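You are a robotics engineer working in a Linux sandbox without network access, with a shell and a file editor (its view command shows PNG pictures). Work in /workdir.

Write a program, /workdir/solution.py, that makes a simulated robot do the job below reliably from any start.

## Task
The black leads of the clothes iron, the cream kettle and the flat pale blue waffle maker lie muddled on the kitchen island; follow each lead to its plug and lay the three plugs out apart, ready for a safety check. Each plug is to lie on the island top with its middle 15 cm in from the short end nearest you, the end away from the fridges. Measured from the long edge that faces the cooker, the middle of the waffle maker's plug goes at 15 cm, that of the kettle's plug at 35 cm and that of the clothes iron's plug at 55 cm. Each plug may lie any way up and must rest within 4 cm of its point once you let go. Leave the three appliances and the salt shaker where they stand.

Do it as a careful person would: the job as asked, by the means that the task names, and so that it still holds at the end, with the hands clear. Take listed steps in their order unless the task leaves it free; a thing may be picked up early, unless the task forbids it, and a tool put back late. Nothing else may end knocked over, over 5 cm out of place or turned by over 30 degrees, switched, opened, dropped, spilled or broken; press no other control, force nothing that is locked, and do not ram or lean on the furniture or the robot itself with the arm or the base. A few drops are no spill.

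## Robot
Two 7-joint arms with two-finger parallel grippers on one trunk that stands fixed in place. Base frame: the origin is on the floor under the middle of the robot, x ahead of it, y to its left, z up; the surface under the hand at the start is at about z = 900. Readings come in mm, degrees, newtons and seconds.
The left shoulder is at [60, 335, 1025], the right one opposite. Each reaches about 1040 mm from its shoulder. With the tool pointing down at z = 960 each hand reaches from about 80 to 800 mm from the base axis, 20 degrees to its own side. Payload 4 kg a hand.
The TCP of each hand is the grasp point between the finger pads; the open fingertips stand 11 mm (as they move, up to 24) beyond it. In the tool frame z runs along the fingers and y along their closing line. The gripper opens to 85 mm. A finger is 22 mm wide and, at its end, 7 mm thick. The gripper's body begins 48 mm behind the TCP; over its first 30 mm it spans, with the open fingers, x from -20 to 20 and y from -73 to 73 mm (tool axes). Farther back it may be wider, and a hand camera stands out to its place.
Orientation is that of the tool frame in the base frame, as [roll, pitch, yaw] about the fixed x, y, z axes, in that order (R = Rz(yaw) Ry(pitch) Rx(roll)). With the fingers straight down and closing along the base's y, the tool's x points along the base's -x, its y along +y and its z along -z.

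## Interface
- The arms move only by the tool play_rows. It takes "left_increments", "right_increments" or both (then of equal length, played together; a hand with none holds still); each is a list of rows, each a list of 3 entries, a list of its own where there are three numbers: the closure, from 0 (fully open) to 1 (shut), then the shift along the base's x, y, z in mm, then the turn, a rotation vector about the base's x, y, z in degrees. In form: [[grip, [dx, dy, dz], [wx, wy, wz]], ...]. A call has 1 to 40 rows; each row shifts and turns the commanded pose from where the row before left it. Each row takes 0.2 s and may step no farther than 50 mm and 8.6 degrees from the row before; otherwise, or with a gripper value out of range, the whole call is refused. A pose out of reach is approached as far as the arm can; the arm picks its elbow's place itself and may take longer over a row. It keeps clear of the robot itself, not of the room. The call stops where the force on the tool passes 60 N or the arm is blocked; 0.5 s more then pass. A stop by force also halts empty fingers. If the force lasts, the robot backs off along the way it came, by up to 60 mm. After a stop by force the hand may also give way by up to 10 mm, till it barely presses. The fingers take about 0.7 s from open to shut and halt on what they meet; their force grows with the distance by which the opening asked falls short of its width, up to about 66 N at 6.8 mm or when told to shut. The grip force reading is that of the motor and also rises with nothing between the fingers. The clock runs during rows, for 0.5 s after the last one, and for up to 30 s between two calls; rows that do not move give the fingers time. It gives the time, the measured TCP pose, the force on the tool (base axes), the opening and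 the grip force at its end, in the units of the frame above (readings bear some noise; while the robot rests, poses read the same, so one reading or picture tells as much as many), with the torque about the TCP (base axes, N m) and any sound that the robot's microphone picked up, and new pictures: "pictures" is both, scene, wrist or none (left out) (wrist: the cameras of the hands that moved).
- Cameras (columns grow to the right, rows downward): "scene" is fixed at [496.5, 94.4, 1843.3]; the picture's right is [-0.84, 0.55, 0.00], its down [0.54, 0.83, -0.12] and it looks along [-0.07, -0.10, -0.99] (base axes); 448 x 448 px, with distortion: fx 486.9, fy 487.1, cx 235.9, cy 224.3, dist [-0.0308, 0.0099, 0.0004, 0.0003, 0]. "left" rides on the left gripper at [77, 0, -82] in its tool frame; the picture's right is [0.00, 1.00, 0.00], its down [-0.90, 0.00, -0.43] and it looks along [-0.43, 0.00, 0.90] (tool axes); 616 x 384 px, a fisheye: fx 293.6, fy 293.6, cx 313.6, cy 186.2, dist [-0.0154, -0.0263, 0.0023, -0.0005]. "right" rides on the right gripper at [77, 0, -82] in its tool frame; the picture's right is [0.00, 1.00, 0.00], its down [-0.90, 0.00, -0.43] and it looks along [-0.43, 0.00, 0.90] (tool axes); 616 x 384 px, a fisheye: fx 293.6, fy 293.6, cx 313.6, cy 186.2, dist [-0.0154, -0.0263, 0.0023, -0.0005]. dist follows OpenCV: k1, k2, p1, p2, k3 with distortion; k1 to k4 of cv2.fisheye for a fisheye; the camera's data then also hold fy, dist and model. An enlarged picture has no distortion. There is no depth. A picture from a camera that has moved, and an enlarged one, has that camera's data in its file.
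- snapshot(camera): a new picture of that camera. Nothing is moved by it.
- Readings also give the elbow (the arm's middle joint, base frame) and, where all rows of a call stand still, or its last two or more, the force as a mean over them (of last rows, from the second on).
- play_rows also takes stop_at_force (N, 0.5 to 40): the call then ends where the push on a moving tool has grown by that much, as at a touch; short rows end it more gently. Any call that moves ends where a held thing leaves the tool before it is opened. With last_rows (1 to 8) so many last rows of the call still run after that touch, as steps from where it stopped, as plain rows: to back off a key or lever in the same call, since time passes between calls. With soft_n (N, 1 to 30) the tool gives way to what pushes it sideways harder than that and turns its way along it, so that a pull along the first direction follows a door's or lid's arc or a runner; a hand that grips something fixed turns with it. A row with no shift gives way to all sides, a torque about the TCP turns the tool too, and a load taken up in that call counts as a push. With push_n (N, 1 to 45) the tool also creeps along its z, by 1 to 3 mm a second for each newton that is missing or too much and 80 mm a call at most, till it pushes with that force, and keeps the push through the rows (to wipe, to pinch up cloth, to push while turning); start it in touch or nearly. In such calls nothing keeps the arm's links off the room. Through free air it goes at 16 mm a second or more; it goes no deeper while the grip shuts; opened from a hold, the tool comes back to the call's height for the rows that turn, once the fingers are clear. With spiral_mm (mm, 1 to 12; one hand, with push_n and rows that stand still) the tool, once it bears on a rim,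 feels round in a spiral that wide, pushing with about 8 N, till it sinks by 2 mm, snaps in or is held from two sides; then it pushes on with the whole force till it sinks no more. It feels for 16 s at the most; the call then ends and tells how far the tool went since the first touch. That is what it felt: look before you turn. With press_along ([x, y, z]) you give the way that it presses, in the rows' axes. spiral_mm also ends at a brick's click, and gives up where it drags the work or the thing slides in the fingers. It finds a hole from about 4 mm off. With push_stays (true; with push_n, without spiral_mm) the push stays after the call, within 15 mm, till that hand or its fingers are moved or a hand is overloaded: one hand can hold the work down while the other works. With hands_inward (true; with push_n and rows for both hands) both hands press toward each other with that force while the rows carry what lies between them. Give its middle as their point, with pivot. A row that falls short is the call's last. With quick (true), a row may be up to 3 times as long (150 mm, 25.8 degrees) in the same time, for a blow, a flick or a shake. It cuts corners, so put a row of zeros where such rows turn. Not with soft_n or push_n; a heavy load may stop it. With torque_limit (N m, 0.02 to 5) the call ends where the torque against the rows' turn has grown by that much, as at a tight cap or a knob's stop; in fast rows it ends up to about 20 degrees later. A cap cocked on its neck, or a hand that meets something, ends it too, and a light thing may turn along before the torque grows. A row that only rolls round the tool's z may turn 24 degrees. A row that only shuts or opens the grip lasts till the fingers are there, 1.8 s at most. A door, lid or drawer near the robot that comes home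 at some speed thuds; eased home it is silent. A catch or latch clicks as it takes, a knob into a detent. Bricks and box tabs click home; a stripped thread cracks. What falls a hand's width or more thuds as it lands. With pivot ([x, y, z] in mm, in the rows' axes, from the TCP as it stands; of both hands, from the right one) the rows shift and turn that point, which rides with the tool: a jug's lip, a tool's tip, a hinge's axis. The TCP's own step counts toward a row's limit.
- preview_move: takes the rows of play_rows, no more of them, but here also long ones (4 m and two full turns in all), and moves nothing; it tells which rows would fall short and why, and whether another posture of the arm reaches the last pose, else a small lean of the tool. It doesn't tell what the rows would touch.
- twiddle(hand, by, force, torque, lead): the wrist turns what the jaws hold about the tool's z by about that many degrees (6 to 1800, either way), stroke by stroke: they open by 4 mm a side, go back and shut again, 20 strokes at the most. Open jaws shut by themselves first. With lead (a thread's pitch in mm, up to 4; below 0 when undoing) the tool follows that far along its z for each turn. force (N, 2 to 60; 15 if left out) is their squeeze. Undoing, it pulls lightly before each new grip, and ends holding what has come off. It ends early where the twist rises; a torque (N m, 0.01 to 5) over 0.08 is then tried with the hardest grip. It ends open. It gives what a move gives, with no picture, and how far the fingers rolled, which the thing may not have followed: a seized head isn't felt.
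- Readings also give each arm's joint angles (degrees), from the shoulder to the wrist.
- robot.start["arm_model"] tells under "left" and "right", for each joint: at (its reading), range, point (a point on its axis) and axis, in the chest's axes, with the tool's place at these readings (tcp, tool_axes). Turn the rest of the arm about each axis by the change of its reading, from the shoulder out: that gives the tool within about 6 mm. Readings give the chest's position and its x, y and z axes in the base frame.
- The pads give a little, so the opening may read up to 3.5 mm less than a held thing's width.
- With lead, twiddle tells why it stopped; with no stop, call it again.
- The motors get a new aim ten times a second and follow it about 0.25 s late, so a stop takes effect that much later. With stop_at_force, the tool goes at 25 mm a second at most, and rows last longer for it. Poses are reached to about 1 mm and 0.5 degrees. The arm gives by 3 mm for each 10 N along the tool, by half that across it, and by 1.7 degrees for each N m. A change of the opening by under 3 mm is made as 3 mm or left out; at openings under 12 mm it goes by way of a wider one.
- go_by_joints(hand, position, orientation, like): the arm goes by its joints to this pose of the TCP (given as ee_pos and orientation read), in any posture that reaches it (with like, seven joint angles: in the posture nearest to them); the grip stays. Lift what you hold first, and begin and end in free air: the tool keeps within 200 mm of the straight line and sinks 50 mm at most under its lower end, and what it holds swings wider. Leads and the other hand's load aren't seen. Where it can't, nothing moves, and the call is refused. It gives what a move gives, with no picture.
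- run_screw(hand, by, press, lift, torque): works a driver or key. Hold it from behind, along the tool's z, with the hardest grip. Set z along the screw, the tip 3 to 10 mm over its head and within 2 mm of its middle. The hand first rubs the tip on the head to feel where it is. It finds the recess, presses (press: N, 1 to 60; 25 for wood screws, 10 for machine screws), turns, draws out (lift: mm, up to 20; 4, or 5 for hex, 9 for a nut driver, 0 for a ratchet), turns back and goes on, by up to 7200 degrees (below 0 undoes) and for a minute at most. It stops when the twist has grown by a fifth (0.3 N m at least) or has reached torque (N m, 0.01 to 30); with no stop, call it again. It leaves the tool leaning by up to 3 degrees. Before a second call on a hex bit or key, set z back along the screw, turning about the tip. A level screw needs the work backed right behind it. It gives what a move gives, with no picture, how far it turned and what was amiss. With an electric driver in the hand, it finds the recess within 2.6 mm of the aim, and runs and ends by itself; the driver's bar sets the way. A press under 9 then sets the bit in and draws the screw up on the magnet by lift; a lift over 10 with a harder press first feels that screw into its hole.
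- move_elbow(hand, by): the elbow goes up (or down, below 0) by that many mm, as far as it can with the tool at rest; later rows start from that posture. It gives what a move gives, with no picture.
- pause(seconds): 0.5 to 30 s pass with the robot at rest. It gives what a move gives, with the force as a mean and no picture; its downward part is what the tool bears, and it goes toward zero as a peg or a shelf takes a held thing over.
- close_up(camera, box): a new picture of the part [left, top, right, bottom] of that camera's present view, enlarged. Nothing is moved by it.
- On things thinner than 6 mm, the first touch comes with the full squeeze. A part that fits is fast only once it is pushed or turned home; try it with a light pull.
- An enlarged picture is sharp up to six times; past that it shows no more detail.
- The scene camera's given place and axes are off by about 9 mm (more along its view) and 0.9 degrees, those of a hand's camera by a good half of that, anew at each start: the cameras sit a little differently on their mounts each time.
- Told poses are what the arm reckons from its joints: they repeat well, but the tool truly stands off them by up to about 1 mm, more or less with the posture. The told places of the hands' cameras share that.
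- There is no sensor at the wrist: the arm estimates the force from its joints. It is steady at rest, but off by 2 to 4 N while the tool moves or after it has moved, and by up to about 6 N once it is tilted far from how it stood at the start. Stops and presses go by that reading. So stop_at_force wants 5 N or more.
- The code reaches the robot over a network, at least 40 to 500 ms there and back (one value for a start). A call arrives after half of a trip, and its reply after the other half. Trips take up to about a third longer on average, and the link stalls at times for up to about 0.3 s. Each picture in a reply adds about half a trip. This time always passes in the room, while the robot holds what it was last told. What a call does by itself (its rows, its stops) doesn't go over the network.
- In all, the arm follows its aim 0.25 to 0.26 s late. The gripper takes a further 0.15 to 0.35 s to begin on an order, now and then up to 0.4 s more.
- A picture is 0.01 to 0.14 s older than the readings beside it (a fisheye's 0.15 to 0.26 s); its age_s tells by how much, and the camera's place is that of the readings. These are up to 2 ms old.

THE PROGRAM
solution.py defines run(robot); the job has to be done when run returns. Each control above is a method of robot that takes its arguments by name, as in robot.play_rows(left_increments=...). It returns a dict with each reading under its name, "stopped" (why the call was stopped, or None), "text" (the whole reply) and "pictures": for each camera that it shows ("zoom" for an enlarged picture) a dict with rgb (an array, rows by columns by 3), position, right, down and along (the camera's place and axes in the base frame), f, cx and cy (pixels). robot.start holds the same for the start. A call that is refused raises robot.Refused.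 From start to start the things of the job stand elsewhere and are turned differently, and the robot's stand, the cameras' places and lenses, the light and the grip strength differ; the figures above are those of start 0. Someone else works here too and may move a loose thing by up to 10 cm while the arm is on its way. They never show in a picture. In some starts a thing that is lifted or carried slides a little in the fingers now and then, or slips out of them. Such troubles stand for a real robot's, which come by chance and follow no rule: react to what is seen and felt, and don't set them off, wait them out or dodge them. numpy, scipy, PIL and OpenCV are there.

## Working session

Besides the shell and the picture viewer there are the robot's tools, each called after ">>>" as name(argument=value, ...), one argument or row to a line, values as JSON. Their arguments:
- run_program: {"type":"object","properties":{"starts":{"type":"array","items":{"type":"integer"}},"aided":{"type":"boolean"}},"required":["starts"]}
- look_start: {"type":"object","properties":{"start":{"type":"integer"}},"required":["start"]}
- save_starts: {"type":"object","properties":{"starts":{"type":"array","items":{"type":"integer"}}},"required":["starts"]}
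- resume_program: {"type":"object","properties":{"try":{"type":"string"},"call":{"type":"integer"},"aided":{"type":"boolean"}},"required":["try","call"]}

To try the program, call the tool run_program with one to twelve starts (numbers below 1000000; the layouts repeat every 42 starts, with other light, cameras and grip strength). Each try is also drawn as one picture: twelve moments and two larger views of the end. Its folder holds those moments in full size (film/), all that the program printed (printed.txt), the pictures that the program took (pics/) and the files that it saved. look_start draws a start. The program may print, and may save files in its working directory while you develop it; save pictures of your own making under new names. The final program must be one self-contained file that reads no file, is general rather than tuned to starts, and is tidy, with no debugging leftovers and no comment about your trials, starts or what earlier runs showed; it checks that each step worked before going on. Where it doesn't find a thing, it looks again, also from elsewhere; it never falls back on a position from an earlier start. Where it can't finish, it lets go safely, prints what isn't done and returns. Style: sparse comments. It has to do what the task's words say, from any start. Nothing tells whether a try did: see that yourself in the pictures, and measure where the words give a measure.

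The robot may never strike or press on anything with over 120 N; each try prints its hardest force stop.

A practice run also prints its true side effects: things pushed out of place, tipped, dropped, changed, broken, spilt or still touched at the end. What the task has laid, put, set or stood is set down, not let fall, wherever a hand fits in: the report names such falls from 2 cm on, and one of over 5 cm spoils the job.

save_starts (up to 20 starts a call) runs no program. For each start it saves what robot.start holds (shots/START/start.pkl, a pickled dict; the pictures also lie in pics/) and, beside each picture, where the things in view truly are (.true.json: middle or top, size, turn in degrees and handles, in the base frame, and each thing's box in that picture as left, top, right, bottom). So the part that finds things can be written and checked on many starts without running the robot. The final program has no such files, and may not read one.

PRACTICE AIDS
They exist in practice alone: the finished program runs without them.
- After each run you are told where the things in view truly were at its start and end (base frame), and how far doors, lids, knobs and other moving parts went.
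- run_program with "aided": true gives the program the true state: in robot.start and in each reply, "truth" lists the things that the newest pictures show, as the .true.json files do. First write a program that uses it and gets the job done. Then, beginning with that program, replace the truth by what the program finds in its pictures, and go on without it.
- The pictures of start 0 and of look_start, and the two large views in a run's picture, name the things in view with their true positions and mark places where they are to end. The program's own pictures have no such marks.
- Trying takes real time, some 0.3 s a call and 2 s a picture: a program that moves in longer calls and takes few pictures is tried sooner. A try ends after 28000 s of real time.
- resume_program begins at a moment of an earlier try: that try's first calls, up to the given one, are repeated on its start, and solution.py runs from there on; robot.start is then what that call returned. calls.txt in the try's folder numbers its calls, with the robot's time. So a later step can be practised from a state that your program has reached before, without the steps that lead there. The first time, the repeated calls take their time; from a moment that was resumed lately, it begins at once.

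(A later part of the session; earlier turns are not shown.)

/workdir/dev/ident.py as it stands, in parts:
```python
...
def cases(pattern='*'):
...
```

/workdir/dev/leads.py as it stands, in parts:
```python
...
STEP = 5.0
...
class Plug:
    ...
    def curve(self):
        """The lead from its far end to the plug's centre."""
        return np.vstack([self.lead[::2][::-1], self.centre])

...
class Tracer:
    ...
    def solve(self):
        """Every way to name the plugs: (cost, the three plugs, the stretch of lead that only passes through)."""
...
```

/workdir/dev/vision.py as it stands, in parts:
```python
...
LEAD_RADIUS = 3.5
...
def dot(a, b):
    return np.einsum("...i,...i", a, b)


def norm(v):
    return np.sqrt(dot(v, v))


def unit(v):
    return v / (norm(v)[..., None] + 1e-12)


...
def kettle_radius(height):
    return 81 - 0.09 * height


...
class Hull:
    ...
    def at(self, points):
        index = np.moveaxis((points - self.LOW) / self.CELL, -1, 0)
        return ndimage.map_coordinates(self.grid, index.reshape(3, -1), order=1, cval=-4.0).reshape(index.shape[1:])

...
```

```bash
cd /workdir/dev; cat rods.py ident.py dbg.py build.py; cat /tmp/p3.json; echo; cat /tmp/p4.json
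```

```text
from arms import *

# Balls (x, y, z, radius, weight in N) on which a plug rests, and capsules (two ends, radius) by which it meets the leads.
FEET = np.array([(14.5 * x, 16.5 * y, 8 * z, 3.5, 1 / 8) for x in (-1, 1) for y in (-1, 1) for z in (-1, 1)]
                + [(6.3 * x, 2.2 * y, -30.5, 1, 0) for x in (-1, 1) for y in (-1, 1)])
SHELL = np.array([(0, -33, 1, 0, -20, 1, 5), (-7, -9, 0, -7, 9, 0, 11.5), (7, -9, 0, 7, 9, 0, 11.5), (-5, 0, -26, 5, 0, -26, 5)], float)


def skew(v):
    return (v @ np.cross(np.eye(3)[None], np.eye(3)[:, None]).reshape(3, 9)).reshape(*v.shape, 3)


def cross(a, b):
    return a[..., [1, 2, 0]] * b[..., [2, 0, 1]] - a[..., [2, 0, 1]] * b[..., [1, 2, 0]]


def rotate(by, v):
    """Turns vectors by small rotation vectors (radians)."""
    half = cross(by, v)
    return v + (half + 0.5 * cross(by, half)) / (1 + 0.25 * dot(by, by))[..., None]


def resample(curve, spacing):
    along = np.r_[0, np.cumsum(norm(np.diff(curve, axis=0)))]
    marks = np.linspace(0, along[-1], max(round(along[-1] / spacing), 1) + 1)
    return np.column_stack([np.interp(marks, along, values) for values in curve.T])


class Rods:
    """Copies of the leads as chains of links. Their joints are springs that take a set beyond a certain bend."""

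    def __init__(self, plugs, kettle, back, P, spacing=20.0, count=1):
        self.kettle, self.back, self.P = kettle, back, P
        links, roots, owner, arms, balls, shells, self.plug = [], [], [], [], [], [], {}
        for kind, plug in plugs.items():
            nodes = resample(plug.lead[::-1], spacing)
            first = len(links)
            links += [*np.diff(nodes, axis=0), plug.centre - nodes[-1]]
            roots += [nodes[0]] * len(nodes)
            owner += [kind] * len(nodes)
            last = len(links) - 1
            for i in range(first, last):
                balls.append((i, links[i], LEAD_RADIUS, norm(links[i]), 0))
                shells.append((i, np.zeros(3), links[i], LEAD_RADIUS))
            self.plug[kind] = last, slice(len(balls), len(balls) + len(FEET))
            balls += [(last, plug.points(foot[:3]) - nodes[-1], foot[3], 0, foot[4]) for foot in FEET]
            shells += [(last, plug.points(s[:3]) - nodes[-1], plug.points(s[3:6]) - nodes[-1], s[6]) for s in SHELL]
        self.roots, self.owner, n = np.array(roots), np.array(owner), len(links)
        self.ball_body, ball_arms, self.radius, self.length, self.share = map(np.array, zip(*balls))
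        self.shell_body, starts, ends, self.thick = map(np.array, zip(*shells))
        self.body = np.r_[np.arange(n), self.ball_body, self.shell_body, self.shell_body]
        self.parts = np.cumsum([n, len(balls), len(shells)])
        self.moves = np.tril(self.owner[:, None] == self.owner).astype(float)
        self.before = self.moves - np.eye(n)
        self.upper = np.kron(self.moves.T - 0.5 * np.eye(n), np.ones((3, 3)))
        a, b = np.triu_indices(len(shells), 1)
        apart = (self.owner[self.shell_body[a]] != self.owner[self.shell_body[b]]) | ((self.shell_body[b] - self.shell_body[a]) * spacing > 55)
        self.pairs = a[apart], b[apart]
        self.span = np.full(n, spacing)
        self.arms = np.vstack([links, ball_arms, starts, ends])[None]
        self.bend, self.speed = np.zeros((2, 1, n, 3))
        self.stretch, self.load = np.zeros((1, 2, len(balls), 3)), np.zeros((1, 2, len(balls)))
        self.rub = np.zeros((1, len(shells)))
        self.pick(np.zeros(count, int))

    def pick(self, index):
        for name in ("arms", "bend", "speed", "stretch", "load", "rub"):
            setattr(self, name, getattr(self, name)[index])
        return self

    def points(self):
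        """Joints, balls, and the two ends of the capsules."""
        joints = self.roots + self.before @ self.arms[:, :self.parts[0]]
        return joints, *np.split(joints[:, self.body] + self.arms, self.parts, 1)[1:]

    def pose(self, kind):
        corners = self.points()[1][:, self.plug[kind][1]][:, :8]
        return corners.mean(1), np.swapaxes(np.linalg.pinv(FEET[:8, :3]) @ corners, 1, 2)

    def fixed(self, balls):
        """Gaps and normals to the top, and to the nearest appliance."""
        out = balls - (*self.kettle, 0)
        out[..., 2] = 0
        radius, z, out, up = norm(out), balls[..., 2], unit(out), np.array([0, 0, 1.0])
        edge = np.stack([radius - 86, z - 19], -1)
        rim = np.where(edge.max(-1, keepdims=True) > 0, edge.clip(min=0), edge == edge.max(-1, keepdims=True))
        rim = unit(rim)
        gaps = np.stack([dot(rim, edge) - 4, radius - kettle_radius(z), np.maximum(self.back + 4 - balls[..., 0], 0 * z - 50)])
        normals = np.stack([rim[..., :1] * out + rim[..., 1:] * up, out, 0 * out - (1, 0, 0)])
        nearest = gaps.argmin(0)[None]
        gap, normal = np.take_along_axis(gaps, nearest, 0)[0], np.take_along_axis(normals, nearest[..., None], 0)[0]
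        return np.stack([z, gap], 1) - self.radius, np.stack([0 * normal + up, normal], 1)

    def meeting(self, starts, ends, count):
        """The pairs of capsules that come nearest to each other: their indices, gap, normal and place."""
        middles, size = (starts + ends) / 2, norm(ends[0] - starts[0]) / 2 + self.thick
        a, b = self.pairs
        squares = dot(middles, middles)
        far = np.sqrt(abs(squares[:, a] + squares[:, b] - 2 * (middles @ middles.transpose(0, 2, 1))[:, a, b])) - size[a] - size[b]
        near = np.argpartition(far, 3 * count, 1)[:, :3 * count]
        rows, a, b = np.arange(len(starts))[:, None], a[near], b[near]
        p, d, q, e = starts[rows, a], (ends - starts)[rows, a], starts[rows, b], (ends - starts)[rows, b]
        dd, ee, de, dr, er = dot(d, d), dot(e, e), dot(d, e), dot(d, q - p), dot(e, q - p)
        s = ((dr * ee - er * de) / (dd * ee - de ** 2 + 1e-6)).clip(0, 1)
        t = ((s * de - er) / ee).clip(0, 1)
        p, q = p + ((t * de + dr) / dd).clip(0, 1)[..., None] * d, q + t[..., None] * e
        gap = norm(p - q) - self.thick[a] - self.thick[b]
        near = np.argsort(gap, 1)[:, :count]
        return [values[rows, near] for values in (a, b, gap, unit(p - q), (p + q) / 2)]

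    @staticmethod
    def contact(gap, normal, move, stretch, load, friction, hardness, play):
        """Stiffness and force of contacts that are expected to move like this."""
        sink = gap + dot(normal, move)
        slip = stretch + move - normal * dot(normal, stretch + move)[..., None]
        hard, grip = hardness * ((sink < 0) | (load > 0)), friction * load / np.maximum(norm(slip), play)
        matrix = (hard - grip)[..., None, None] * normal[..., None] * normal[..., None, :] + grip[..., None, None] * np.eye(3)
        return matrix, -(hard * gap)[..., None] * normal - grip[..., None] * stretch, hard

    def step(self, held=None, aim=None, rounds=2, pace=1.0):
        """One step towards balance, with the held plug's feet drawn to `aim`; returns the hand's force."""
        P = self.P
        joints, balls, starts, ends = self.points()
        count, n = joints.shape[:2]
        rows = np.arange(count)[:, None]
        screws = np.concatenate([np.broadcast_to(np.eye(3), (count, n, 3, 3)), skew(joints)], 2)
        wide = screws.transpose(0, 2, 1, 3).reshape(count, 6, 3 * n)

        def lever(points):
            return np.concatenate([-skew(points), np.broadcast_to(np.eye(3), (*points.shape, 3))], -1)

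        levers, carried = lever(balls), self.moves[self.ball_body]
        gap, normal = self.fixed(balls)
        a, b, pair_gap, pair_normal, place = self.meeting(starts, ends, 4 * len(self.plug) - 1)
        sign = np.repeat(self.moves[self.shell_body[a]] - self.moves[self.shell_body[b]], 3, -1)
        across = (lever(place).reshape(count, -1, 6) @ wide).reshape(count, -1, 3, 3 * n) * sign[:, :, None]
        pair_load = np.minimum(self.rub[rows, a], self.rub[rows, b]) * (pair_gap < 0.3)
        weight = P["w"] * self.length + P["m"] * self.share
        drag, pull = P["drag" if held is not None else "inertia"] * weight, weight[..., None] * (0, 0, -1.0) + 0 * balls
        if held is not None:
            feet = self.plug[held][1]
            drag = drag + 0 * balls[..., 0]
            drag[:, feet] += 2
            pull[:, feet] += 2 * (aim - balls[:, feet])
        friction = np.where(self.length > 0, P["mu_lead"], P["mu_plug"])[:, None]
        hardness = np.where(self.length > 0, 0.1, 0.6)
        tangent = unit(self.arms[:, :n])
        tangent[:, 1:] = unit(tangent[:, 1:] + P['bis'][..., None] * tangent[:, :-1] * np.diag(self.before, -1)[:, None])
        axial = tangent[..., None] * tangent[..., None, :]
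        change = self.speed * pace

        def moved(change):
            twist = carried @ (screws @ change[..., None])[..., 0]
            return twist[..., 3:] + cross(twist[..., :3], balls), (across @ change.reshape(count, 1, -1, 1))[..., 0]

        move, pair_move = moved(change)
        if held is None:
            pull += (P["mom"] * drag)[..., None] * move
        for _ in range(rounds):
            matrix, force, hard = self.contact(gap, normal, move[:, None], self.stretch, self.load, friction, hardness, 0.7)
            matrix, force = matrix.sum(1) + drag[..., None, None] * np.eye(3), force.sum(1) + pull
            composite = (carried.T @ (levers.transpose(0, 1, 3, 2) @ matrix @ levers).reshape(count, -1, 36)).reshape(count, n, 6, 6)
            wrench = carried.T @ np.concatenate([cross(balls, force), force], -1)
            system = wide.transpose(0, 2, 1) @ (composite @ screws).transpose(0, 2, 1, 3).reshape(count, 6, -1) * self.upper
            system = system + system.transpose(0, 2, 1)
            soft = self.yielding(self.bend + change, tangent)
            spring = (P["EI"] / self.span)[..., None, None] * (soft[0][..., None, None] * (np.eye(3) - axial) + (P["g"] * soft[1])[..., None, None] * axial)
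            torque = wrench[..., :3] + cross(wrench[..., 3:], joints) - (spring @ self.bend[..., None])[..., 0]
            system.reshape(count, n, 3, n, 3)[:, np.arange(n), :, np.arange(n)] += np.swapaxes(spring + (P["visc"] if held is not None else P["damp"] * P["EI"] / self.span)[..., None, None] * np.eye(3), 0, 1)
            matrix, force, pair_hard = self.contact(pair_gap, pair_normal, pair_move, 0 * pair_move, pair_load, P["mu_pair"], 1.0, 0.15)
            flat = across.reshape(count, -1, 3 * n).transpose(0, 2, 1)
            system += flat @ (matrix @ across).reshape(count, -1, 3 * n)
            change = np.linalg.solve(system, torque.reshape(count, -1, 1) + flat @ force.reshape(count, -1, 1)).reshape(count, n, 3)
            move, pair_move = moved(change)
            self.load = (-hard * (gap + dot(normal, move[:, None]))).clip(min=0)
            pair_load = (-pair_hard * (pair_gap + dot(pair_normal, pair_move))).clip(min=0)
        turns = self.moves @ change
        scale = 1 / np.maximum.reduce([norm(move).max(1) / 16, norm(turns).max(1) / 0.45, np.ones(count)])[:, None, None]
        self.speed, turns, move = change * scale, turns * scale, move * scale
        self.arms = rotate(turns[:, self.body], self.arms)
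        bend = self.bend + self.speed
        soft, twist = self.yielding(bend, tangent), tangent * dot(tangent, bend)[..., None]
        self.bend = rotate(turns - self.speed / 2, soft[0][..., None] * (bend - twist) + soft[1][..., None] * twist)
        slip = self.stretch + move[:, None]
        slip -= normal * dot(normal, slip)[..., None]
        self.stretch = slip * ((self.load > 0) * 0.7 / np.maximum(norm(slip), 0.7))[..., None]
        self.rub = np.zeros_like(self.rub)
        for side in (a, b):
            np.maximum.at(self.rub, (rows, side), pair_load)
        self.rub = ndimage.maximum_filter1d(self.rub, 3)
        return 0 if held is None else 2 * (aim - (balls + move)[:, feet]).sum(1)

    def yielding(self, bend, tangent):
        P = self.P
        twist = dot(bend, tangent)
        size = np.sqrt((dot(bend, bend) - (1 - P["mix"]) * twist ** 2).clip(min=0)) + 1e-9
        soft = np.minimum(P["ky"] * self.span / size, 1)
        return soft, np.where(P["mix"] > 0, soft, np.minimum(P["kt"] * self.span / (abs(twist) + 1e-9), 1))
from rods import *
import glob,pickle,os,sys,time
N=['waffle iron plug','kettle base plug','iron plug']
P0=dict(EI=5000.,g=1.,w=6e-4,m=.45,mu_lead=.6,mu_plug=.6,mu_pair=.5,ky=.006,kt=.006,mix=1.,drag=.004,visc=.3,bis=0.,inertia=.1,mom=1.,damp=.05)
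def light(run,i):
    f=f'/workdir/light/{run}_{i}.pkl'
    if not os.path.exists(f): return None
    d=pickle.load(open(f,'rb')); isl=d['isl']=Island(*d['island']); ps=[]
    for k,p in enumerate(d['plugs']):
        q=None
        if p:
            q=Plug.__new__(Plug); vars(q).update(p); off=isl.from_base(np.array(d['T'][N[k]]['centre']))-q.centre
            if off@q.axes[:,2]>0: q.axes=q.axes*(-1,1,-1)
            if norm(off+10*q.axes[:,2])>6 or (k<2 and abs(5*len(q.lead)-(450,323)[k])>22): q=None
        ps.append(q)
    d['plugs']=ps; d['axis']=isl.from_base(np.r_[d['K'],TOP])[:2]; return d
STEPS=[8,9]
def trajectory(d0,d1):
    a=d1['act']
    if not a or a['kind']==2 or not d0['plugs'][a['kind']]: return None
    st={s[0]:s for s in a['stages']}; isl=d1['isl']; k=a['kind']; p=d0['plugs'][k]
    if 'set' not in st or norm((st['over'][1]-a['poses'][-2])[:4])>8: return None
    poses=[st['grip'][1],*a['poses'][1:-1],st['set'][1]]; way=[poses[0]]
    for t in poses[1:]:
        c=t-way[-1]; n=int(np.ceil(max(norm(c[:3])/STEPS[0],(abs(c[3])+norm(c[4:]))/STEPS[1],1))); way+=list(np.linspace(way[-1],t,n+1)[1:])
    way=np.array(way+[way[-1]]*3); A=isl.axes@tool_axes(way); X=isl.from_base(way[:,:3])
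    def carried(pts): return X[:,None]+((pts-X[0])@A[0])@A.transpose(0,2,1)
    mid=carried(p.points(np.array([[0,0,-10.]])))[-1,0]
    if norm(mid-isl.from_base(np.array(st['set'][2][N[k]]['centre'])))>8: return None
    return carried(p.points(FEET[:,:3]))
def cases(pattern='*'):
    out=[]
    for run in sorted({os.path.basename(f).rsplit('_',1)[0] for f in glob.glob(f'/workdir/light/{pattern}_0.pkl')}):
        ds=[]
        for i in range(40):
            d=light(run,i)
            if d is None: break
            ds.append(d)
        for k in (0,1):
            seq=[]
            for i,(d0,d1) in enumerate(zip(ds,ds[1:])):
                if d1['act'] and d1['act']['kind']==k:
                    t=trajectory(d0,d1)
                    seq.append((f'{run[2:3]}:{run[9:]}/{i+1}',d0,d1,t) if t is not None and d1['plugs'][k] else None)
            if run=='013_start19': seq=seq[:3]
            if run=='014_start19': seq=seq[:2]
            if any(seq): out.append((k,seq))
    return out
def nodes(plug,n):
    c=plug.lead[::-1]; s=np.r_[0,np.cumsum(norm(np.diff(c,axis=0)))]
    return np.column_stack([np.interp(np.linspace(0,s[-1],n),s,v) for v in c.T])
def batch(Ps): return {k:np.array([p[k] for p in Ps])[:,None] for k in Ps[0]}
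def make(d,kinds,P,count,spacing):
    Q=dict(P); r=Rods({k:d['plugs'][k] for k in kinds},d['axis'],d['outlets'][0,0],Q,spacing,count); return r
def settle(r,passes=3,steps=3):
    arms=r.arms.copy()
    for i in range(passes):
        r.arms=arms.copy(); r.speed*=0
        for _ in range(steps): r.step()
    r.speed*=0
def simulate(k,seq,Ps,spacing=25,carry=1.0,both=False,rounds=2,passes=0,rel=30):
    P=batch(Ps); out=[]; bend=None
    for c in seq:
        if c is None: bend=None; continue
        name,d0,d1,traj=c; kinds=[k]+([1-k] if both and d0['plugs'][1-k] else [])
        r=make(d0,kinds,P,len(Ps),spacing); n=r.plug[k][0]+1
        if bend is not None:
            r.bend[:,:n]=carry*bend[:,np.linspace(0,bend.shape[1]-1,n).round().astype(int)]
        settle(r,passes); j0=r.points()[0][:,:n].copy()
        for aim in traj[1:]: f=r.step(k,aim,rounds)
        jh=r.points()[0][:,:n].copy(); ch=r.pose(k)[0]
        r.speed*=0
        for _ in range(rel): r.step(rounds=rounds)
        j=r.points()[0][:,:n]; c,A=r.pose(k); q=d1['plugs'][k]; bend=r.bend[:,:n].copy()
        out.append(dict(name=name,shape=norm(j-nodes(q,n)).mean(1),plug=norm((c-q.centre)[:,:2]),base=norm((ch-q.centre)[:,:2]),pred=norm((c-ch)[:,:2]),ang=np.degrees(Rotation.from_matrix(A@q.axes.T).magnitude()),j=j,j0=j0,jh=jh,c=c,A=A,q=q,p=d0['plugs'][k]))
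    return out
if __name__=='__main__':
    C=cases(); t=time.time(); R=[]
    Ps=[dict(P0,EI=e,ky=y/e) for e in (3000,10000,30000) for y in (20,60,180)]
    for k,seq in C: R+=simulate(k,seq,Ps)
    print(len(R),time.time()-t,'base',np.mean([r['base'][0] for r in R]))
    for key in ('shape','plug','ang','pred'): print(key,np.mean([r[key] for r in R],0).round(1))
import pickle as _pickle, time as _time


class _Dbg:
    N = ['waffle iron plug', 'kettle base plug', 'iron plug']
    U = np.array([1, -1, 0]) / 2 ** .5
    V = np.array([1, 1, 0]) / 2 ** .5

    def __init__(s):
        s.T, s.T0, s.O, s.n, s.clock, s.t0, s.notes = {}, {}, None, 0, 0, _time.time(), []
        np.set_printoptions(linewidth=220, suppress=True)

    def log(s, *a):
        t = ' '.join(map(str, a))
        for k in ('FAILED', 'OFF', 'ASIDE', 'MOVE', 'left the tool', 'WRONG', 'MISSING', 'unwind'):
            if k in t: s.notes.append(k)
        with open('log.txt', 'a') as f: f.write(t + '\n')

    def upd(s, r):
        s.clock = r.get('clock', s.clock)
        for t in r.get('truth') or ():
            s.T[t['name']] = t; s.T0.setdefault(t['name'], t)
        if s.O is None and 'island top' in s.T: s.O = np.array(s.T['island top']['top']) - 630 * s.U - 351 * s.V
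        if s.O is None and 'kettle base' in s.T: s.O = np.array([*s.T['kettle base']['centre'][:2], 900]) - 419 * s.U - 336 * s.V

    def wrap(s, robot):
        s.robot = robot; s.upd(robot.start)

        class P:
            def __getattr__(self, k):
                f = getattr(robot, k)
                if k in ('start', 'Refused'): return f
                def g(**kw):
                    r = f(**kw); s.upd(r); return r
                return g
        return P()

    def uv(s, p):
        d = np.array(p) - s.O; return np.array([d @ s.U, d @ s.V, d[2]])

    def frame(s, isl):
        if s.O is None: return isl.origin.round(), round(isl.heading, 1)
        return [(s.uv(isl.to_base([150, v, 0]))[:2] - (150, v)).round().tolist() for v in (150, 550)]

    def kettle(s, k):
        return (k - s.T['kettle base']['centre'][:2]).round() if 'kettle base' in s.T else k.round()

    def errs(s):
        return np.array([norm(s.uv(s.T[n]['centre'])[:2] - g) for n, g in zip(s.N, GOALS)]).round()

    def shifts(s):
        return {n: round(float(norm(np.array(t['centre']) - s.T0[n]['centre']))) for n, t in s.T.items()
                if 'centre' in t and 'plug' not in n and 'cord' not in n and norm(np.array(t['centre']) - s.T0[n]['centre']) > 2}

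    act = None

    def show(s, tag):
        if s.act: s.act['stages'].append((tag.split()[0], s.job.arms.pose(s.act['hand']), {n: s.T.get(n) for n in s.N}, s.job.arms.reading[s.act['hand'] + '_opening']))
        if s.O is None: return s.log(tag, 't%.0f' % s.clock)
        s.log('%-14s' % tag, ' '.join('%s(%4d,%4d,%3d) y%4d t%3d' % (n[0], *s.uv(s.T[n]['centre']), wrap(s.T[n]['yaw'] + 135), s.T[n]['tilt']) for n in s.N), s.errs(), 't%.0f' % s.clock, s.shifts() or '')

    def survey(s, job, views, scene, tracer):
        msg = ''
        for k, (p, n) in enumerate(zip(scene.plugs, s.N)):
            if not p: msg += '| MISSING '; continue
            msg += '| %s m%d L%d ' % (scene.middle(k).round(), p.misfit, 5 * len(p.lead))
            if n in s.T:
                ax = scene.island.axes.T @ p.axes; e = norm(scene.island.to_base([*scene.middle(k), 0])[:2] - s.T[n]['centre'][:2])
                msg += 'e%d y%d t%d/%d %s' % (e, wrap(bearing(ax[:, 0]) - s.T[n]['yaw']), np.degrees(np.arccos(ax[2, 2])), s.T[n]['tilt'], 'WRONG ' * int(e > 25))
        s.log('SURVEY %d margin %.0f' % (s.n, scene.margin), msg, 'strays', len(scene.strays))
        s.show('  truth')
        _pickle.dump(dict(pics=[dict(v.picture, cam=v.camera) for v in views], mounts=job.mounts, nudges=[v.nudge for v in views], O=s.O, K=job.kettle,
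                          island=(job.island.origin[:2], job.island.heading), T=dict(s.T), solid=scene.solid.data, outlets=tracer.outlets,
                          plugs=[p and vars(p) for p in scene.plugs], leads=scene.leads, strays=scene.strays, act=s.act), open('s%d.pkl' % s.n, 'wb'))
        s.n += 1; s.act = None

    def finish(s):
        s.show('FINAL')
        print(s.errs() if s.O is not None else '', 'surveys', s.n, {k: s.notes.count(k) for k in set(s.notes)}, s.shifts(), 't%.0f real %.0f' % (s.clock, _time.time() - s.t0))


DBG = _Dbg()
log = DBG.log
import sys,re
final=len(sys.argv)>1 and sys.argv[1]=='final'
parts=[]
for n in ('vision','room','leads','arms','plan','job'):
    s=open(f'/workdir/dev/{n}.py').read()
    s=re.sub(r'^from (vision|room|leads|arms|plan) import \*\n+','',s)
    if final: s=''.join(l for l in s.splitlines(True) if not l.rstrip().endswith('#dbg'))
    parts.append(s.strip('\n'))
if not final: parts.append(open('/workdir/dev/dbg.py').read().strip('\n'))
head='"""Follow three muddled leads to their plugs and lay the plugs out on the kitchen island."""\n'
src=head+'\n\n\n'.join(parts)+'\n'
compile(src,'solution.py','exec')
open(sys.argv[2] if len(sys.argv)>2 else '/workdir/solution.py','w').write(src); print(len(src.splitlines()),'lines')
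{"EI": 5224.459169218084, "g": 2.382737277508868, "w": 0.0006271125356696054, "m": 0.45, "mu_lead": 0.8438574834314884, "mu_plug": 0.5075064801771092, "mu_pair": 0.5, "ky": 0.01319742132368467, "kt": 0.022276753328044213, "mix": 0.0, "drag": 0.009176345773511544, "visc": 0.3, "My": 68.94938884455864, "tr": 1.6879625785732382}
{"EI": 4087.1034429641295, "g": 30, "w": 0.000611978185265087, "m": 0.45, "mu_lead": 0.7360601605321881, "mu_plug": 0.3955657745350618, "mu_pair": 0.5, "ky": 0.013486392489648339, "kt": 0.13486392489648338, "mix": 0.0, "drag": 0.004266490589268983, "visc": 0.3, "My": 55.1202811776073, "tr": 10}
```

```bash
cd /workdir/dev; cp rods.py rods_old.py; cp plan.py plan_old.py; cp job.py job_old.py; sed -i 's/^from rods import \*/from rods_old import */' ident.py
cat > rods.py <<'EOF'
from arms import *

LINK = 28.0
# Balls (x, y, z, radius, weight in N) on which a plug rests, and capsules (two ends, radius) by which it meets the leads.
FEET = np.array([(14.5 * x, 16.5 * y, 8 * z, 3.5, 0.056) for x in (-1, 1) for y in (-1, 1) for z in (-1, 1)]
                + [(6.3 * x, 2.2 * y, -30.5, 1, 0) for x in (-1, 1) for y in (-1, 1)])
SHELL = np.array([(0, -33, 1, 0, -20, 1, 5), (-7, -9, 0, -7, 9, 0, 11.5), (7, -9, 0, 7, 9, 0, 11.5), (-5, 0, -26, 5, 0, -26, 5)], float)
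LEAD_WEIGHT, LEAD_FRICTION, PLUG_FRICTION = 6e-4, 0.75, 0.42
TWIST = [5.0]  #dbg


def skew(v):
    return (v @ np.cross(np.eye(3)[None], np.eye(3)[:, None]).reshape(3, 9)).reshape(*v.shape, 3)


def cross(a, b):
    return a[..., [1, 2, 0]] * b[..., [2, 0, 1]] - a[..., [2, 0, 1]] * b[..., [1, 2, 0]]


def rotate(by, v):
    """Turns vectors by small rotation vectors (radians)."""
    half = cross(by, v)
    return v + (half + 0.5 * cross(by, half)) / (1 + 0.25 * dot(by, by))[..., None]


def resample(curve, count, measure=1.0):
    along = np.r_[0, np.cumsum(norm(np.diff(curve * measure, axis=0)))]
    return np.column_stack([np.interp(np.linspace(0, along[-1], count), along, values) for values in curve.T])


def levers(points):
    """What turns a body's spin and shift into the motion of these points."""
    return np.concatenate([-skew(points), np.broadcast_to(np.eye(3), (*points.shape, 3))], -1)


def contact(gap, normal, move, stretch, load, friction, hardness, play):
    """Stiffness matrix, force and hardness of contacts that are expected to move like this."""
    slip = stretch + move - normal * dot(normal, stretch + move)[..., None]
    hard = hardness * ((gap + dot(normal, move) < 0) | (load > 0))
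    grip = friction * load / np.maximum(norm(slip), play)
    matrix = (hard - grip)[..., None, None] * normal[..., None] * normal[..., None, :] + grip[..., None, None] * np.eye(3)
    return matrix, -(hard * gap)[..., None] * normal - grip[..., None] * stretch, hard


class Rods:
    """Leads as chains of links, in one copy for each cord (stiffness, and the curvature beyond which it takes a set)."""

    def __init__(self, plugs, kettle, waffle, cords):
        self.kettle, self.waffle = kettle, waffle
        self.stiffness, self.limit = cords[:, :1] / LINK, cords[:, 1:] * LINK
        links, roots, owner, balls, shells, self.feet = [], [], [], [], [], {}
        for kind, plug in plugs.items():
            nodes = resample(plug.lead[::-1], round(STEP * len(plug.lead) / LINK) + 1)
            for link in np.diff(nodes, axis=0):
                balls.append((len(links), link, LEAD_RADIUS, LEAD_WEIGHT * norm(link), LEAD_FRICTION, 0.1))
                shells.append((len(links), np.zeros(3), link, LEAD_RADIUS))
                links.append(link)
            self.feet[kind] = slice(len(balls), len(balls) + len(FEET))
            balls += [(len(links), plug.points(foot[:3]) - nodes[-1], *foot[3:], PLUG_FRICTION, 0.6) for foot in FEET]
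            shells += [(len(links), *(plug.points(shell[:6].reshape(2, 3)) - nodes[-1]), shell[6]) for shell in SHELL]
            links.append(plug.centre - nodes[-1])
            roots += [nodes[0]] * len(nodes)
            owner += [kind] * len(nodes)
        self.roots, owner, n = np.array(roots), np.array(owner), len(links)
        ball_link, ball_arms, self.radius, self.weight, self.friction, self.hardness = map(np.array, zip(*balls))
        shell_link, starts, ends, self.thickness = map(np.array, zip(*shells))
        self.link, self.parts = np.r_[np.arange(n), ball_link, shell_link, shell_link], np.cumsum([n, len(balls), len(shells)])
        self.moves = np.tril(owner[:, None] == owner).astype(float)
        self.ball_moves, self.shell_moves = self.moves[ball_link], self.moves[shell_link]
        self.upper = np.kron(self.moves.T - 0.5 * np.eye(n), np.ones((3, 3)))
        self.pairs = np.nonzero(np.triu((owner[shell_link, None] != owner[shell_link]) | (shell_link - shell_link[:, None] > 1)))
        self.arms = np.tile(np.vstack([links, ball_arms, starts, ends]), (len(cords), 1, 1))
        self.bend, self.speed = np.zeros((2, len(cords), n, 3))
        self.stretch, self.load = np.zeros((len(cords), 2, len(balls), 3)), np.zeros((len(cords), 2, len(balls)))
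        self.rub = np.zeros((len(cords), len(shells)))

    def points(self):
        """Joints, balls, and the two ends of the capsules."""
        links = self.arms[:, :self.parts[0]]
        joints = self.roots + self.moves @ links - links
        return joints, *np.split(joints[:, self.link] + self.arms, self.parts, 1)[1:]

    def fixtures(self, balls):
        """Gaps and normals to the top, and to the nearest appliance."""
        out, z, up = (balls - (*self.kettle, 0)) * (1, 1, 0), balls[..., 2], np.array([0, 0, 1.0])
        radius, out = norm(out), unit(out)
        edge = np.stack([radius - 86, z - 19], -1)
        rim = unit(np.where(edge.max(-1, keepdims=True) > 0, edge.clip(min=0), edge == edge.max(-1, keepdims=True)))
        gaps = np.stack([dot(rim, edge) - 4, radius - kettle_radius(z), self.waffle + 4 - balls[..., 0]])
        normals = np.stack([rim[..., :1] * out + rim[..., 1:] * up, out, 0 * out - (1, 0, 0)])
        normal = np.take_along_axis(normals, gaps.argmin(0)[None, ..., None], 0)[0]
        return np.stack([z, gaps.min(0)], 1) - self.radius, np.stack([0 * normal + up, normal], 1)

    def meetings(self, starts, ends, count):
        """The pairs of capsules that come nearest to each other: their indices, gap, normal and place."""
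        middles, size, (a, b) = (starts + ends) / 2, norm(ends[0] - starts[0]) / 2 + self.thickness, self.pairs
        squares = dot(middles, middles)
        far = np.sqrt(abs(squares[:, a] + squares[:, b] - 2 * (middles @ middles.transpose(0, 2, 1))[:, a, b])) - size[a] - size[b]
        near = np.argpartition(far, 3 * count, 1)[:, :3 * count]
        rows, a, b = np.arange(len(starts))[:, None], a[near], b[near]
        p, d, q, e = starts[rows, a], (ends - starts)[rows, a], starts[rows, b], (ends - starts)[rows, b]
        dd, ee, de, dr, er = dot(d, d), dot(e, e), dot(d, e), dot(d, q - p), dot(e, q - p)
        s = ((dr * ee - er * de) / (dd * ee - de ** 2 + 1e-6)).clip(0, 1)
        t = ((s * de - er) / ee).clip(0, 1)
        p, q = p + ((t * de + dr) / dd).clip(0, 1)[..., None] * d, q + t[..., None] * e
        gap = norm(p - q) - self.thickness[a] - self.thickness[b]
        near = np.argsort(gap, 1)[:, :count]
        return [values[rows, near] for values in (a, b, gap, unit(p - q), (p + q) / 2)]

    def springiness(self, bend, tangent):
        """Matrices that keep the part of each joint's turn that springs back: the twist, and the bend up to its limit."""
        axial = tangent[..., None] * tangent[..., None, :]
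        share = np.minimum(self.limit / (norm(cross(bend, tangent)) + 1e-9), 1)
        return share[..., None, None] * (np.eye(3) - axial), axial

    def step(self, held=None, aim=None):
        """One step towards balance, with the held plug's feet drawn to `aim`; returns the hand's force."""
        joints, balls, starts, ends = self.points()
        count, n = joints.shape[:2]
        rows, tangent = np.arange(count)[:, None], unit(self.arms[:, :n])
        screws, lever = levers(joints).transpose(0, 1, 3, 2) * (1, 1, 1), levers(balls)
        screws = np.concatenate([screws[:, :, 3:], screws[:, :, :3]], 2)
        wide = screws.transpose(0, 2, 1, 3).reshape(count, 6, 3 * n)
        gap, normal = self.fixtures(balls)
        a, b, pair_gap, pair_normal, place = self.meetings(starts, ends, 4 * len(self.feet) - 1)
        sign = np.repeat(self.shell_moves[a] - self.shell_moves[b], 3, -1)
        across = (levers(place).reshape(count, -1, 6) @ wide).reshape(count, -1, 3, 3 * n) * sign[:, :, None]
        flat = across.reshape(count, -1, 3 * n).transpose(0, 2, 1)
        pair_load = np.minimum(self.rub[rows, a], self.rub[rows, b]) * (pair_gap < 0.3)
        drag, pull = 0.005 * self.weight, self.weight[:, None] * (0, 0, -1) + 0 * balls
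        if held is not None:
            drag[self.feet[held]] += 2
            pull[:, self.feet[held]] += 2 * (aim - balls[:, self.feet[held]])

        def moved(change):
            twist = self.ball_moves @ (screws @ change[..., None])[..., 0]
            return twist[..., 3:] + cross(twist[..., :3], balls), (across @ change.reshape(count, 1, -1, 1))[..., 0]

        change = self.speed
        move, pair_move = moved(change)
        for _ in range(2):
            matrix, force, hard = contact(gap, normal, move[:, None], self.stretch, self.load, self.friction[:, None], self.hardness, 0.7)
            matrix, force = matrix.sum(1) + drag[:, None, None] * np.eye(3), force.sum(1) + pull
            beyond = self.ball_moves.T @ (lever.transpose(0, 1, 3, 2) @ matrix @ lever).reshape(count, -1, 36)
            system = wide.transpose(0, 2, 1) @ (beyond.reshape(count, n, 6, 6) @ screws).transpose(0, 2, 1, 3).reshape(count, 6, -1)
            system *= self.upper
            system = system + system.transpose(0, 2, 1)
            bending, twisting = self.springiness(self.bend + change, tangent)
            spring = self.stiffness[..., None, None] * (bending + TWIST[0] * twisting)
            system.reshape(count, n, 3, n, 3)[:, np.arange(n), :, np.arange(n)] += np.swapaxes(spring + 0.3 * np.eye(3), 0, 1)
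            wrench = self.ball_moves.T @ np.concatenate([cross(balls, force), force], -1)
            torque = wrench[..., :3] + cross(wrench[..., 3:], joints) - (spring @ self.bend[..., None])[..., 0]
            matrix, force, pair_hard = contact(pair_gap, pair_normal, pair_move, 0 * pair_move, pair_load, 0.5, 1.0, 0.15)
            system += flat @ (matrix @ across).reshape(count, -1, 3 * n)
            change = np.linalg.solve(system, torque.reshape(count, -1, 1) + flat @ force.reshape(count, -1, 1)).reshape(count, n, 3)
            move, pair_move = moved(change)
            self.load = (-hard * (gap + dot(normal, move[:, None]))).clip(min=0)
            pair_load = (-pair_hard * (pair_gap + dot(pair_normal, pair_move))).clip(min=0)
        turns = self.moves @ change
        scale = 1 / np.maximum(norm(move).max(1) / 16, norm(turns).max(1) / 0.45).clip(min=1)[:, None, None]
        self.speed, turns, move = change * scale, turns * scale, move * scale
        self.arms = rotate(turns[:, self.link], self.arms)
        bend = self.bend + self.speed
        self.bend = rotate(turns - self.speed / 2, (sum(self.springiness(bend, tangent)) @ bend[..., None])[..., 0])
        slip = self.stretch + move[:, None]
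        slip -= normal * dot(normal, slip)[..., None]
        self.stretch = slip * ((self.load > 0) * 0.7 / np.maximum(norm(slip), 0.7))[..., None]
        self.rub[:] = 0
        for side in (a, b):
            np.maximum.at(self.rub, (rows, side), pair_load)
        self.rub = ndimage.maximum_filter1d(self.rub, 3)
        return 0 if held is None else norm(2 * (aim - (balls + move)[:, self.feet[held]]).sum(1))
EOF
cat > t38.py <<'EOF'
import ident, rods, sys, time
from rods import *
C=[c for k,seq in ident.cases() for c in [(k,*x) for x in seq if x]]
print(len(C))
cords=np.array([(e,k) for e in (3000,5000,9000,16000) for k in (.006,.009,.013,.018)])
def ev(both=False):
    S,E,B=[],[],[]
    for k,name,d0,d1,traj in C:
        pl={j:d0['plugs'][j] for j in ([k,1-k] if both else [k]) if d0['plugs'][j]}
        r=Rods(pl,d0['axis'],d0['outlets'][0,0],cords)
        for aim in traj[1:]: r.step(k,aim)
        h=r.points()[1][:,r.feet[k]][:,:8].mean(1); r.speed*=0
        for _ in range(25): r.step()
        j,b=r.points()[:2]; n=round(STEP*len(d0['plugs'][k].lead)/LINK)+1; q=d1['plugs'][k]
        S.append(norm(j[:,:n]-ident.nodes(q,n)).mean(1)); E.append(norm((b[:,r.feet[k]][:,:8].mean(1)-q.centre)[:,:2])); B.append(norm((h-q.centre)[:,:2]))
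    return np.array(S),np.array(E),np.array(B)
np.set_printoptions(linewidth=200,suppress=True)
for tw in (1.0,5.0,30.):
    rods.TWIST[0]=tw; t=time.time(); S,E,B=ev()
    print(tw,round(time.time()-t),'base',B.mean().round(1)); print(np.hstack([S.mean(0).reshape(4,4),E.mean(0).reshape(4,4)]).round(1), 'best-per-case', S.min(1).mean().round(1))
EOF
export OMP_NUM_THREADS=1 OPENBLAS_NUM_THREADS=1; python t38.py
```

```text
56Traceback (most recent call last):
  File "/workdir/dev/t38.py", line 19, in <module>
    rods.TWIST[0]=tw; t=time.time(); S,E,B=ev()
                                           ~~^^
  File "/workdir/dev/t38.py", line 11, in ev
    for aim in traj[1:]: r.step(k,aim)
                         ~~~~~~^^^^^^^
  File "/workdir/dev/rods.py", line 142, in step
    matrix, force, hard = contact(gap, normal, move[:, None], self.stretch, self.load, self.friction[:, None], self.hardness, 0.7)
                          ~~~~~~~^^^^^^^^^^^^^^^^^^^^^^^^^^^^^^^^^^^^^^^^^^^^^^^^^^^^^^^^^^^^^^^^^^^^^^^^^^^^^^^^^^^^^^^^^^^^^^^^^
  File "/workdir/dev/rods.py", line 40, in contact
    grip = friction * load / np.maximum(norm(slip), play)
           ~~~~~~~~~^~~~~~
ValueError: operands could not be broadcast together with shapes (28,1) (16,2,28) 
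```

```bash
cd /workdir/dev; python - <<'EOF'
s=open('rods.py').read()
s=s.replace("self.friction[:, None], self.hardness","self.friction, self.hardness")
s=s.replace("""        screws, lever = levers(joints).transpose(0, 1, 3, 2) * (1, 1, 1), levers(balls)
        screws = np.concatenate([screws[:, :, 3:], screws[:, :, :3]], 2)
""","""        screws, lever = np.concatenate([np.broadcast_to(np.eye(3), (count, n, 3, 3)), skew(joints)], 2), levers(balls)
""")
open('rods.py','w').write(s)
EOF
export OMP_NUM_THREADS=1 OPENBLAS_NUM_THREADS=1; python t38.py
```

```text
56
1.0 13 base 28.7
[[22.1 21.2 22.6 24.3 27.9 25.3 25.2 27.5]
 [20.  19.6 21.1 23.1 24.2 21.8 23.5 27. ]
 [19.4 22.  24.7 27.9 25.3 29.5 34.2 39.2]
 [24.2 28.6 31.5 34.1 37.2 45.5 48.5 53.4]] best-per-case 12.6
5.0 11 base 28.6
[[21.5 20.4 22.2 24.1 27.7 25.2 25.1 26.3]
 [19.9 18.5 20.7 23.4 23.7 20.2 24.  26.8]
 [19.3 21.  24.3 27.8 25.1 28.  33.4 38. ]
 [23.9 28.  31.4 33.9 36.8 45.3 49.  52.5]] best-per-case 12.3
30.0 12 base 28.6
[[21.9 20.5 20.3 23.3 28.  26.3 23.7 25.5]
 [20.3 18.3 19.2 23.1 24.3 20.1 22.2 26.3]
 [19.6 19.8 24.  27.7 25.2 26.5 33.1 38. ]
 [23.7 27.5 31.6 33.7 35.4 43.8 49.1 51.8]] best-per-case 12.2
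```

```bash
cd /workdir/dev; cat > t39.py <<'EOF'
exec(open('t38.py').read().split("for tw in")[0])
import t38x
EOF
cat > t39.py <<'EOF'
exec(open('t38.py').read().split("for tw in")[0])
rods.TWIST[0]=10
Es=(2000,3200,5000,8000,13000,20000); Ks=(.005,.007,.010,.014,.02)
cords=np.array([(e,k) for e in Es for k in Ks])
S,E,B=ev()
names=np.array([c[1].split('/')[0].split(':')[1] for c in C])
for n in sorted(set(names),key=int):
    m=names==n; s=S[m].mean(0); o=np.argsort(s)[:4]
    print(n,m.sum(),'nominal %.0f'%s[12],' '.join('(%d,%.3f) %.0f'%(*cords[i],s[i]) for i in o), 'base %.0f'%B[m].mean())
print(S.mean(0).reshape(6,5).round(1))
import itertools
best=sorted((S[:,list(c)].min(1).mean(),c) for c in itertools.combinations(range(30),3))[:5]
for v,c in best: print(round(v,1),cords[list(c)].tolist())
EOF
export OMP_NUM_THREADS=1 OPENBLAS_NUM_THREADS=1; python t39.py
```

```text
56
2 1 nominal 9 (8000,0.007) 6 (2000,0.007) 6 (3200,0.005) 6 (8000,0.010) 6 base 19
4 2 nominal 6 (5000,0.005) 6 (3200,0.010) 6 (3200,0.014) 6 (3200,0.020) 6 base 9
5 4 nominal 23 (8000,0.007) 22 (5000,0.010) 23 (20000,0.005) 24 (13000,0.005) 24 base 50
6 3 nominal 9 (5000,0.010) 9 (3200,0.010) 10 (2000,0.014) 10 (8000,0.010) 10 base 13
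7 2 nominal 4 (13000,0.005) 3 (8000,0.005) 4 (3200,0.007) 4 (5000,0.005) 4 base 2
9 2 nominal 11 (2000,0.010) 6 (3200,0.007) 7 (3200,0.010) 7 (2000,0.007) 7 base 9
10 1 nominal 11 (5000,0.005) 5 (3200,0.010) 5 (3200,0.014) 5 (3200,0.020) 5 base 5
11 1 nominal 12 (3200,0.005) 9 (2000,0.005) 11 (5000,0.005) 11 (3200,0.007) 11 base 9
13 2 nominal 4 (5000,0.014) 4 (5000,0.020) 4 (5000,0.010) 4 (8000,0.007) 5 base 9
14 3 nominal 11 (3200,0.014) 11 (3200,0.010) 11 (5000,0.010) 11 (3200,0.020) 11 base 12
15 2 nominal 14 (2000,0.010) 12 (3200,0.007) 12 (5000,0.007) 13 (3200,0.010) 13 base 14
16 3 nominal 14 (5000,0.010) 14 (8000,0.007) 14 (3200,0.014) 15 (3200,0.020) 15 base 10
17 1 nominal 9 (3200,0.020) 7 (5000,0.014) 7 (3200,0.014) 7 (8000,0.010) 8 base 45
18 6 nominal 17 (8000,0.007) 14 (8000,0.010) 16 (5000,0.007) 17 (5000,0.010) 17 base 23
19 5 nominal 43 (20000,0.020) 25 (20000,0.014) 26 (20000,0.007) 28 (20000,0.010) 29 base 62
20 2 nominal 21 (8000,0.010) 11 (5000,0.014) 16 (13000,0.010) 16 (8000,0.014) 21 base 68
21 5 nominal 19 (8000,0.007) 19 (5000,0.010) 19 (13000,0.005) 20 (8000,0.010) 20 base 37
24 4 nominal 29 (8000,0.007) 27 (5000,0.007) 28 (2000,0.010) 28 (3200,0.010) 28 base 50
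25 3 nominal 15 (5000,0.010) 15 (5000,0.014) 15 (13000,0.007) 16 (8000,0.010) 16 base 27
26 2 nominal 5 (3200,0.007) 5 (3200,0.010) 5 (3200,0.020) 5 (3200,0.014) 5 base 6
27 2 nominal 37 (5000,0.014) 27 (3200,0.014) 31 (13000,0.010) 31 (8000,0.014) 33 base 37
[[24.8 23.1 21.7 21.8 24.8]
 [22.5 21.  20.2 20.9 24.8]
 [21.2 19.4 18.1 20.8 24.8]
 [20.2 18.9 20.  23.3 27.4]
 [21.5 22.6 26.2 29.3 32.5]
 [24.7 27.7 32.2 34.7 37.1]]
13.6 [[5000.0, 0.007], [5000.0, 0.014], [20000.0, 0.01]]
13.6 [[3200.0, 0.007], [5000.0, 0.014], [20000.0, 0.01]]
13.6 [[5000.0, 0.007], [5000.0, 0.014], [20000.0, 0.02]]
13.6 [[3200.0, 0.007], [5000.0, 0.014], [20000.0, 0.02]]
13.6 [[2000.0, 0.01], [5000.0, 0.014], [20000.0, 0.01]]
```

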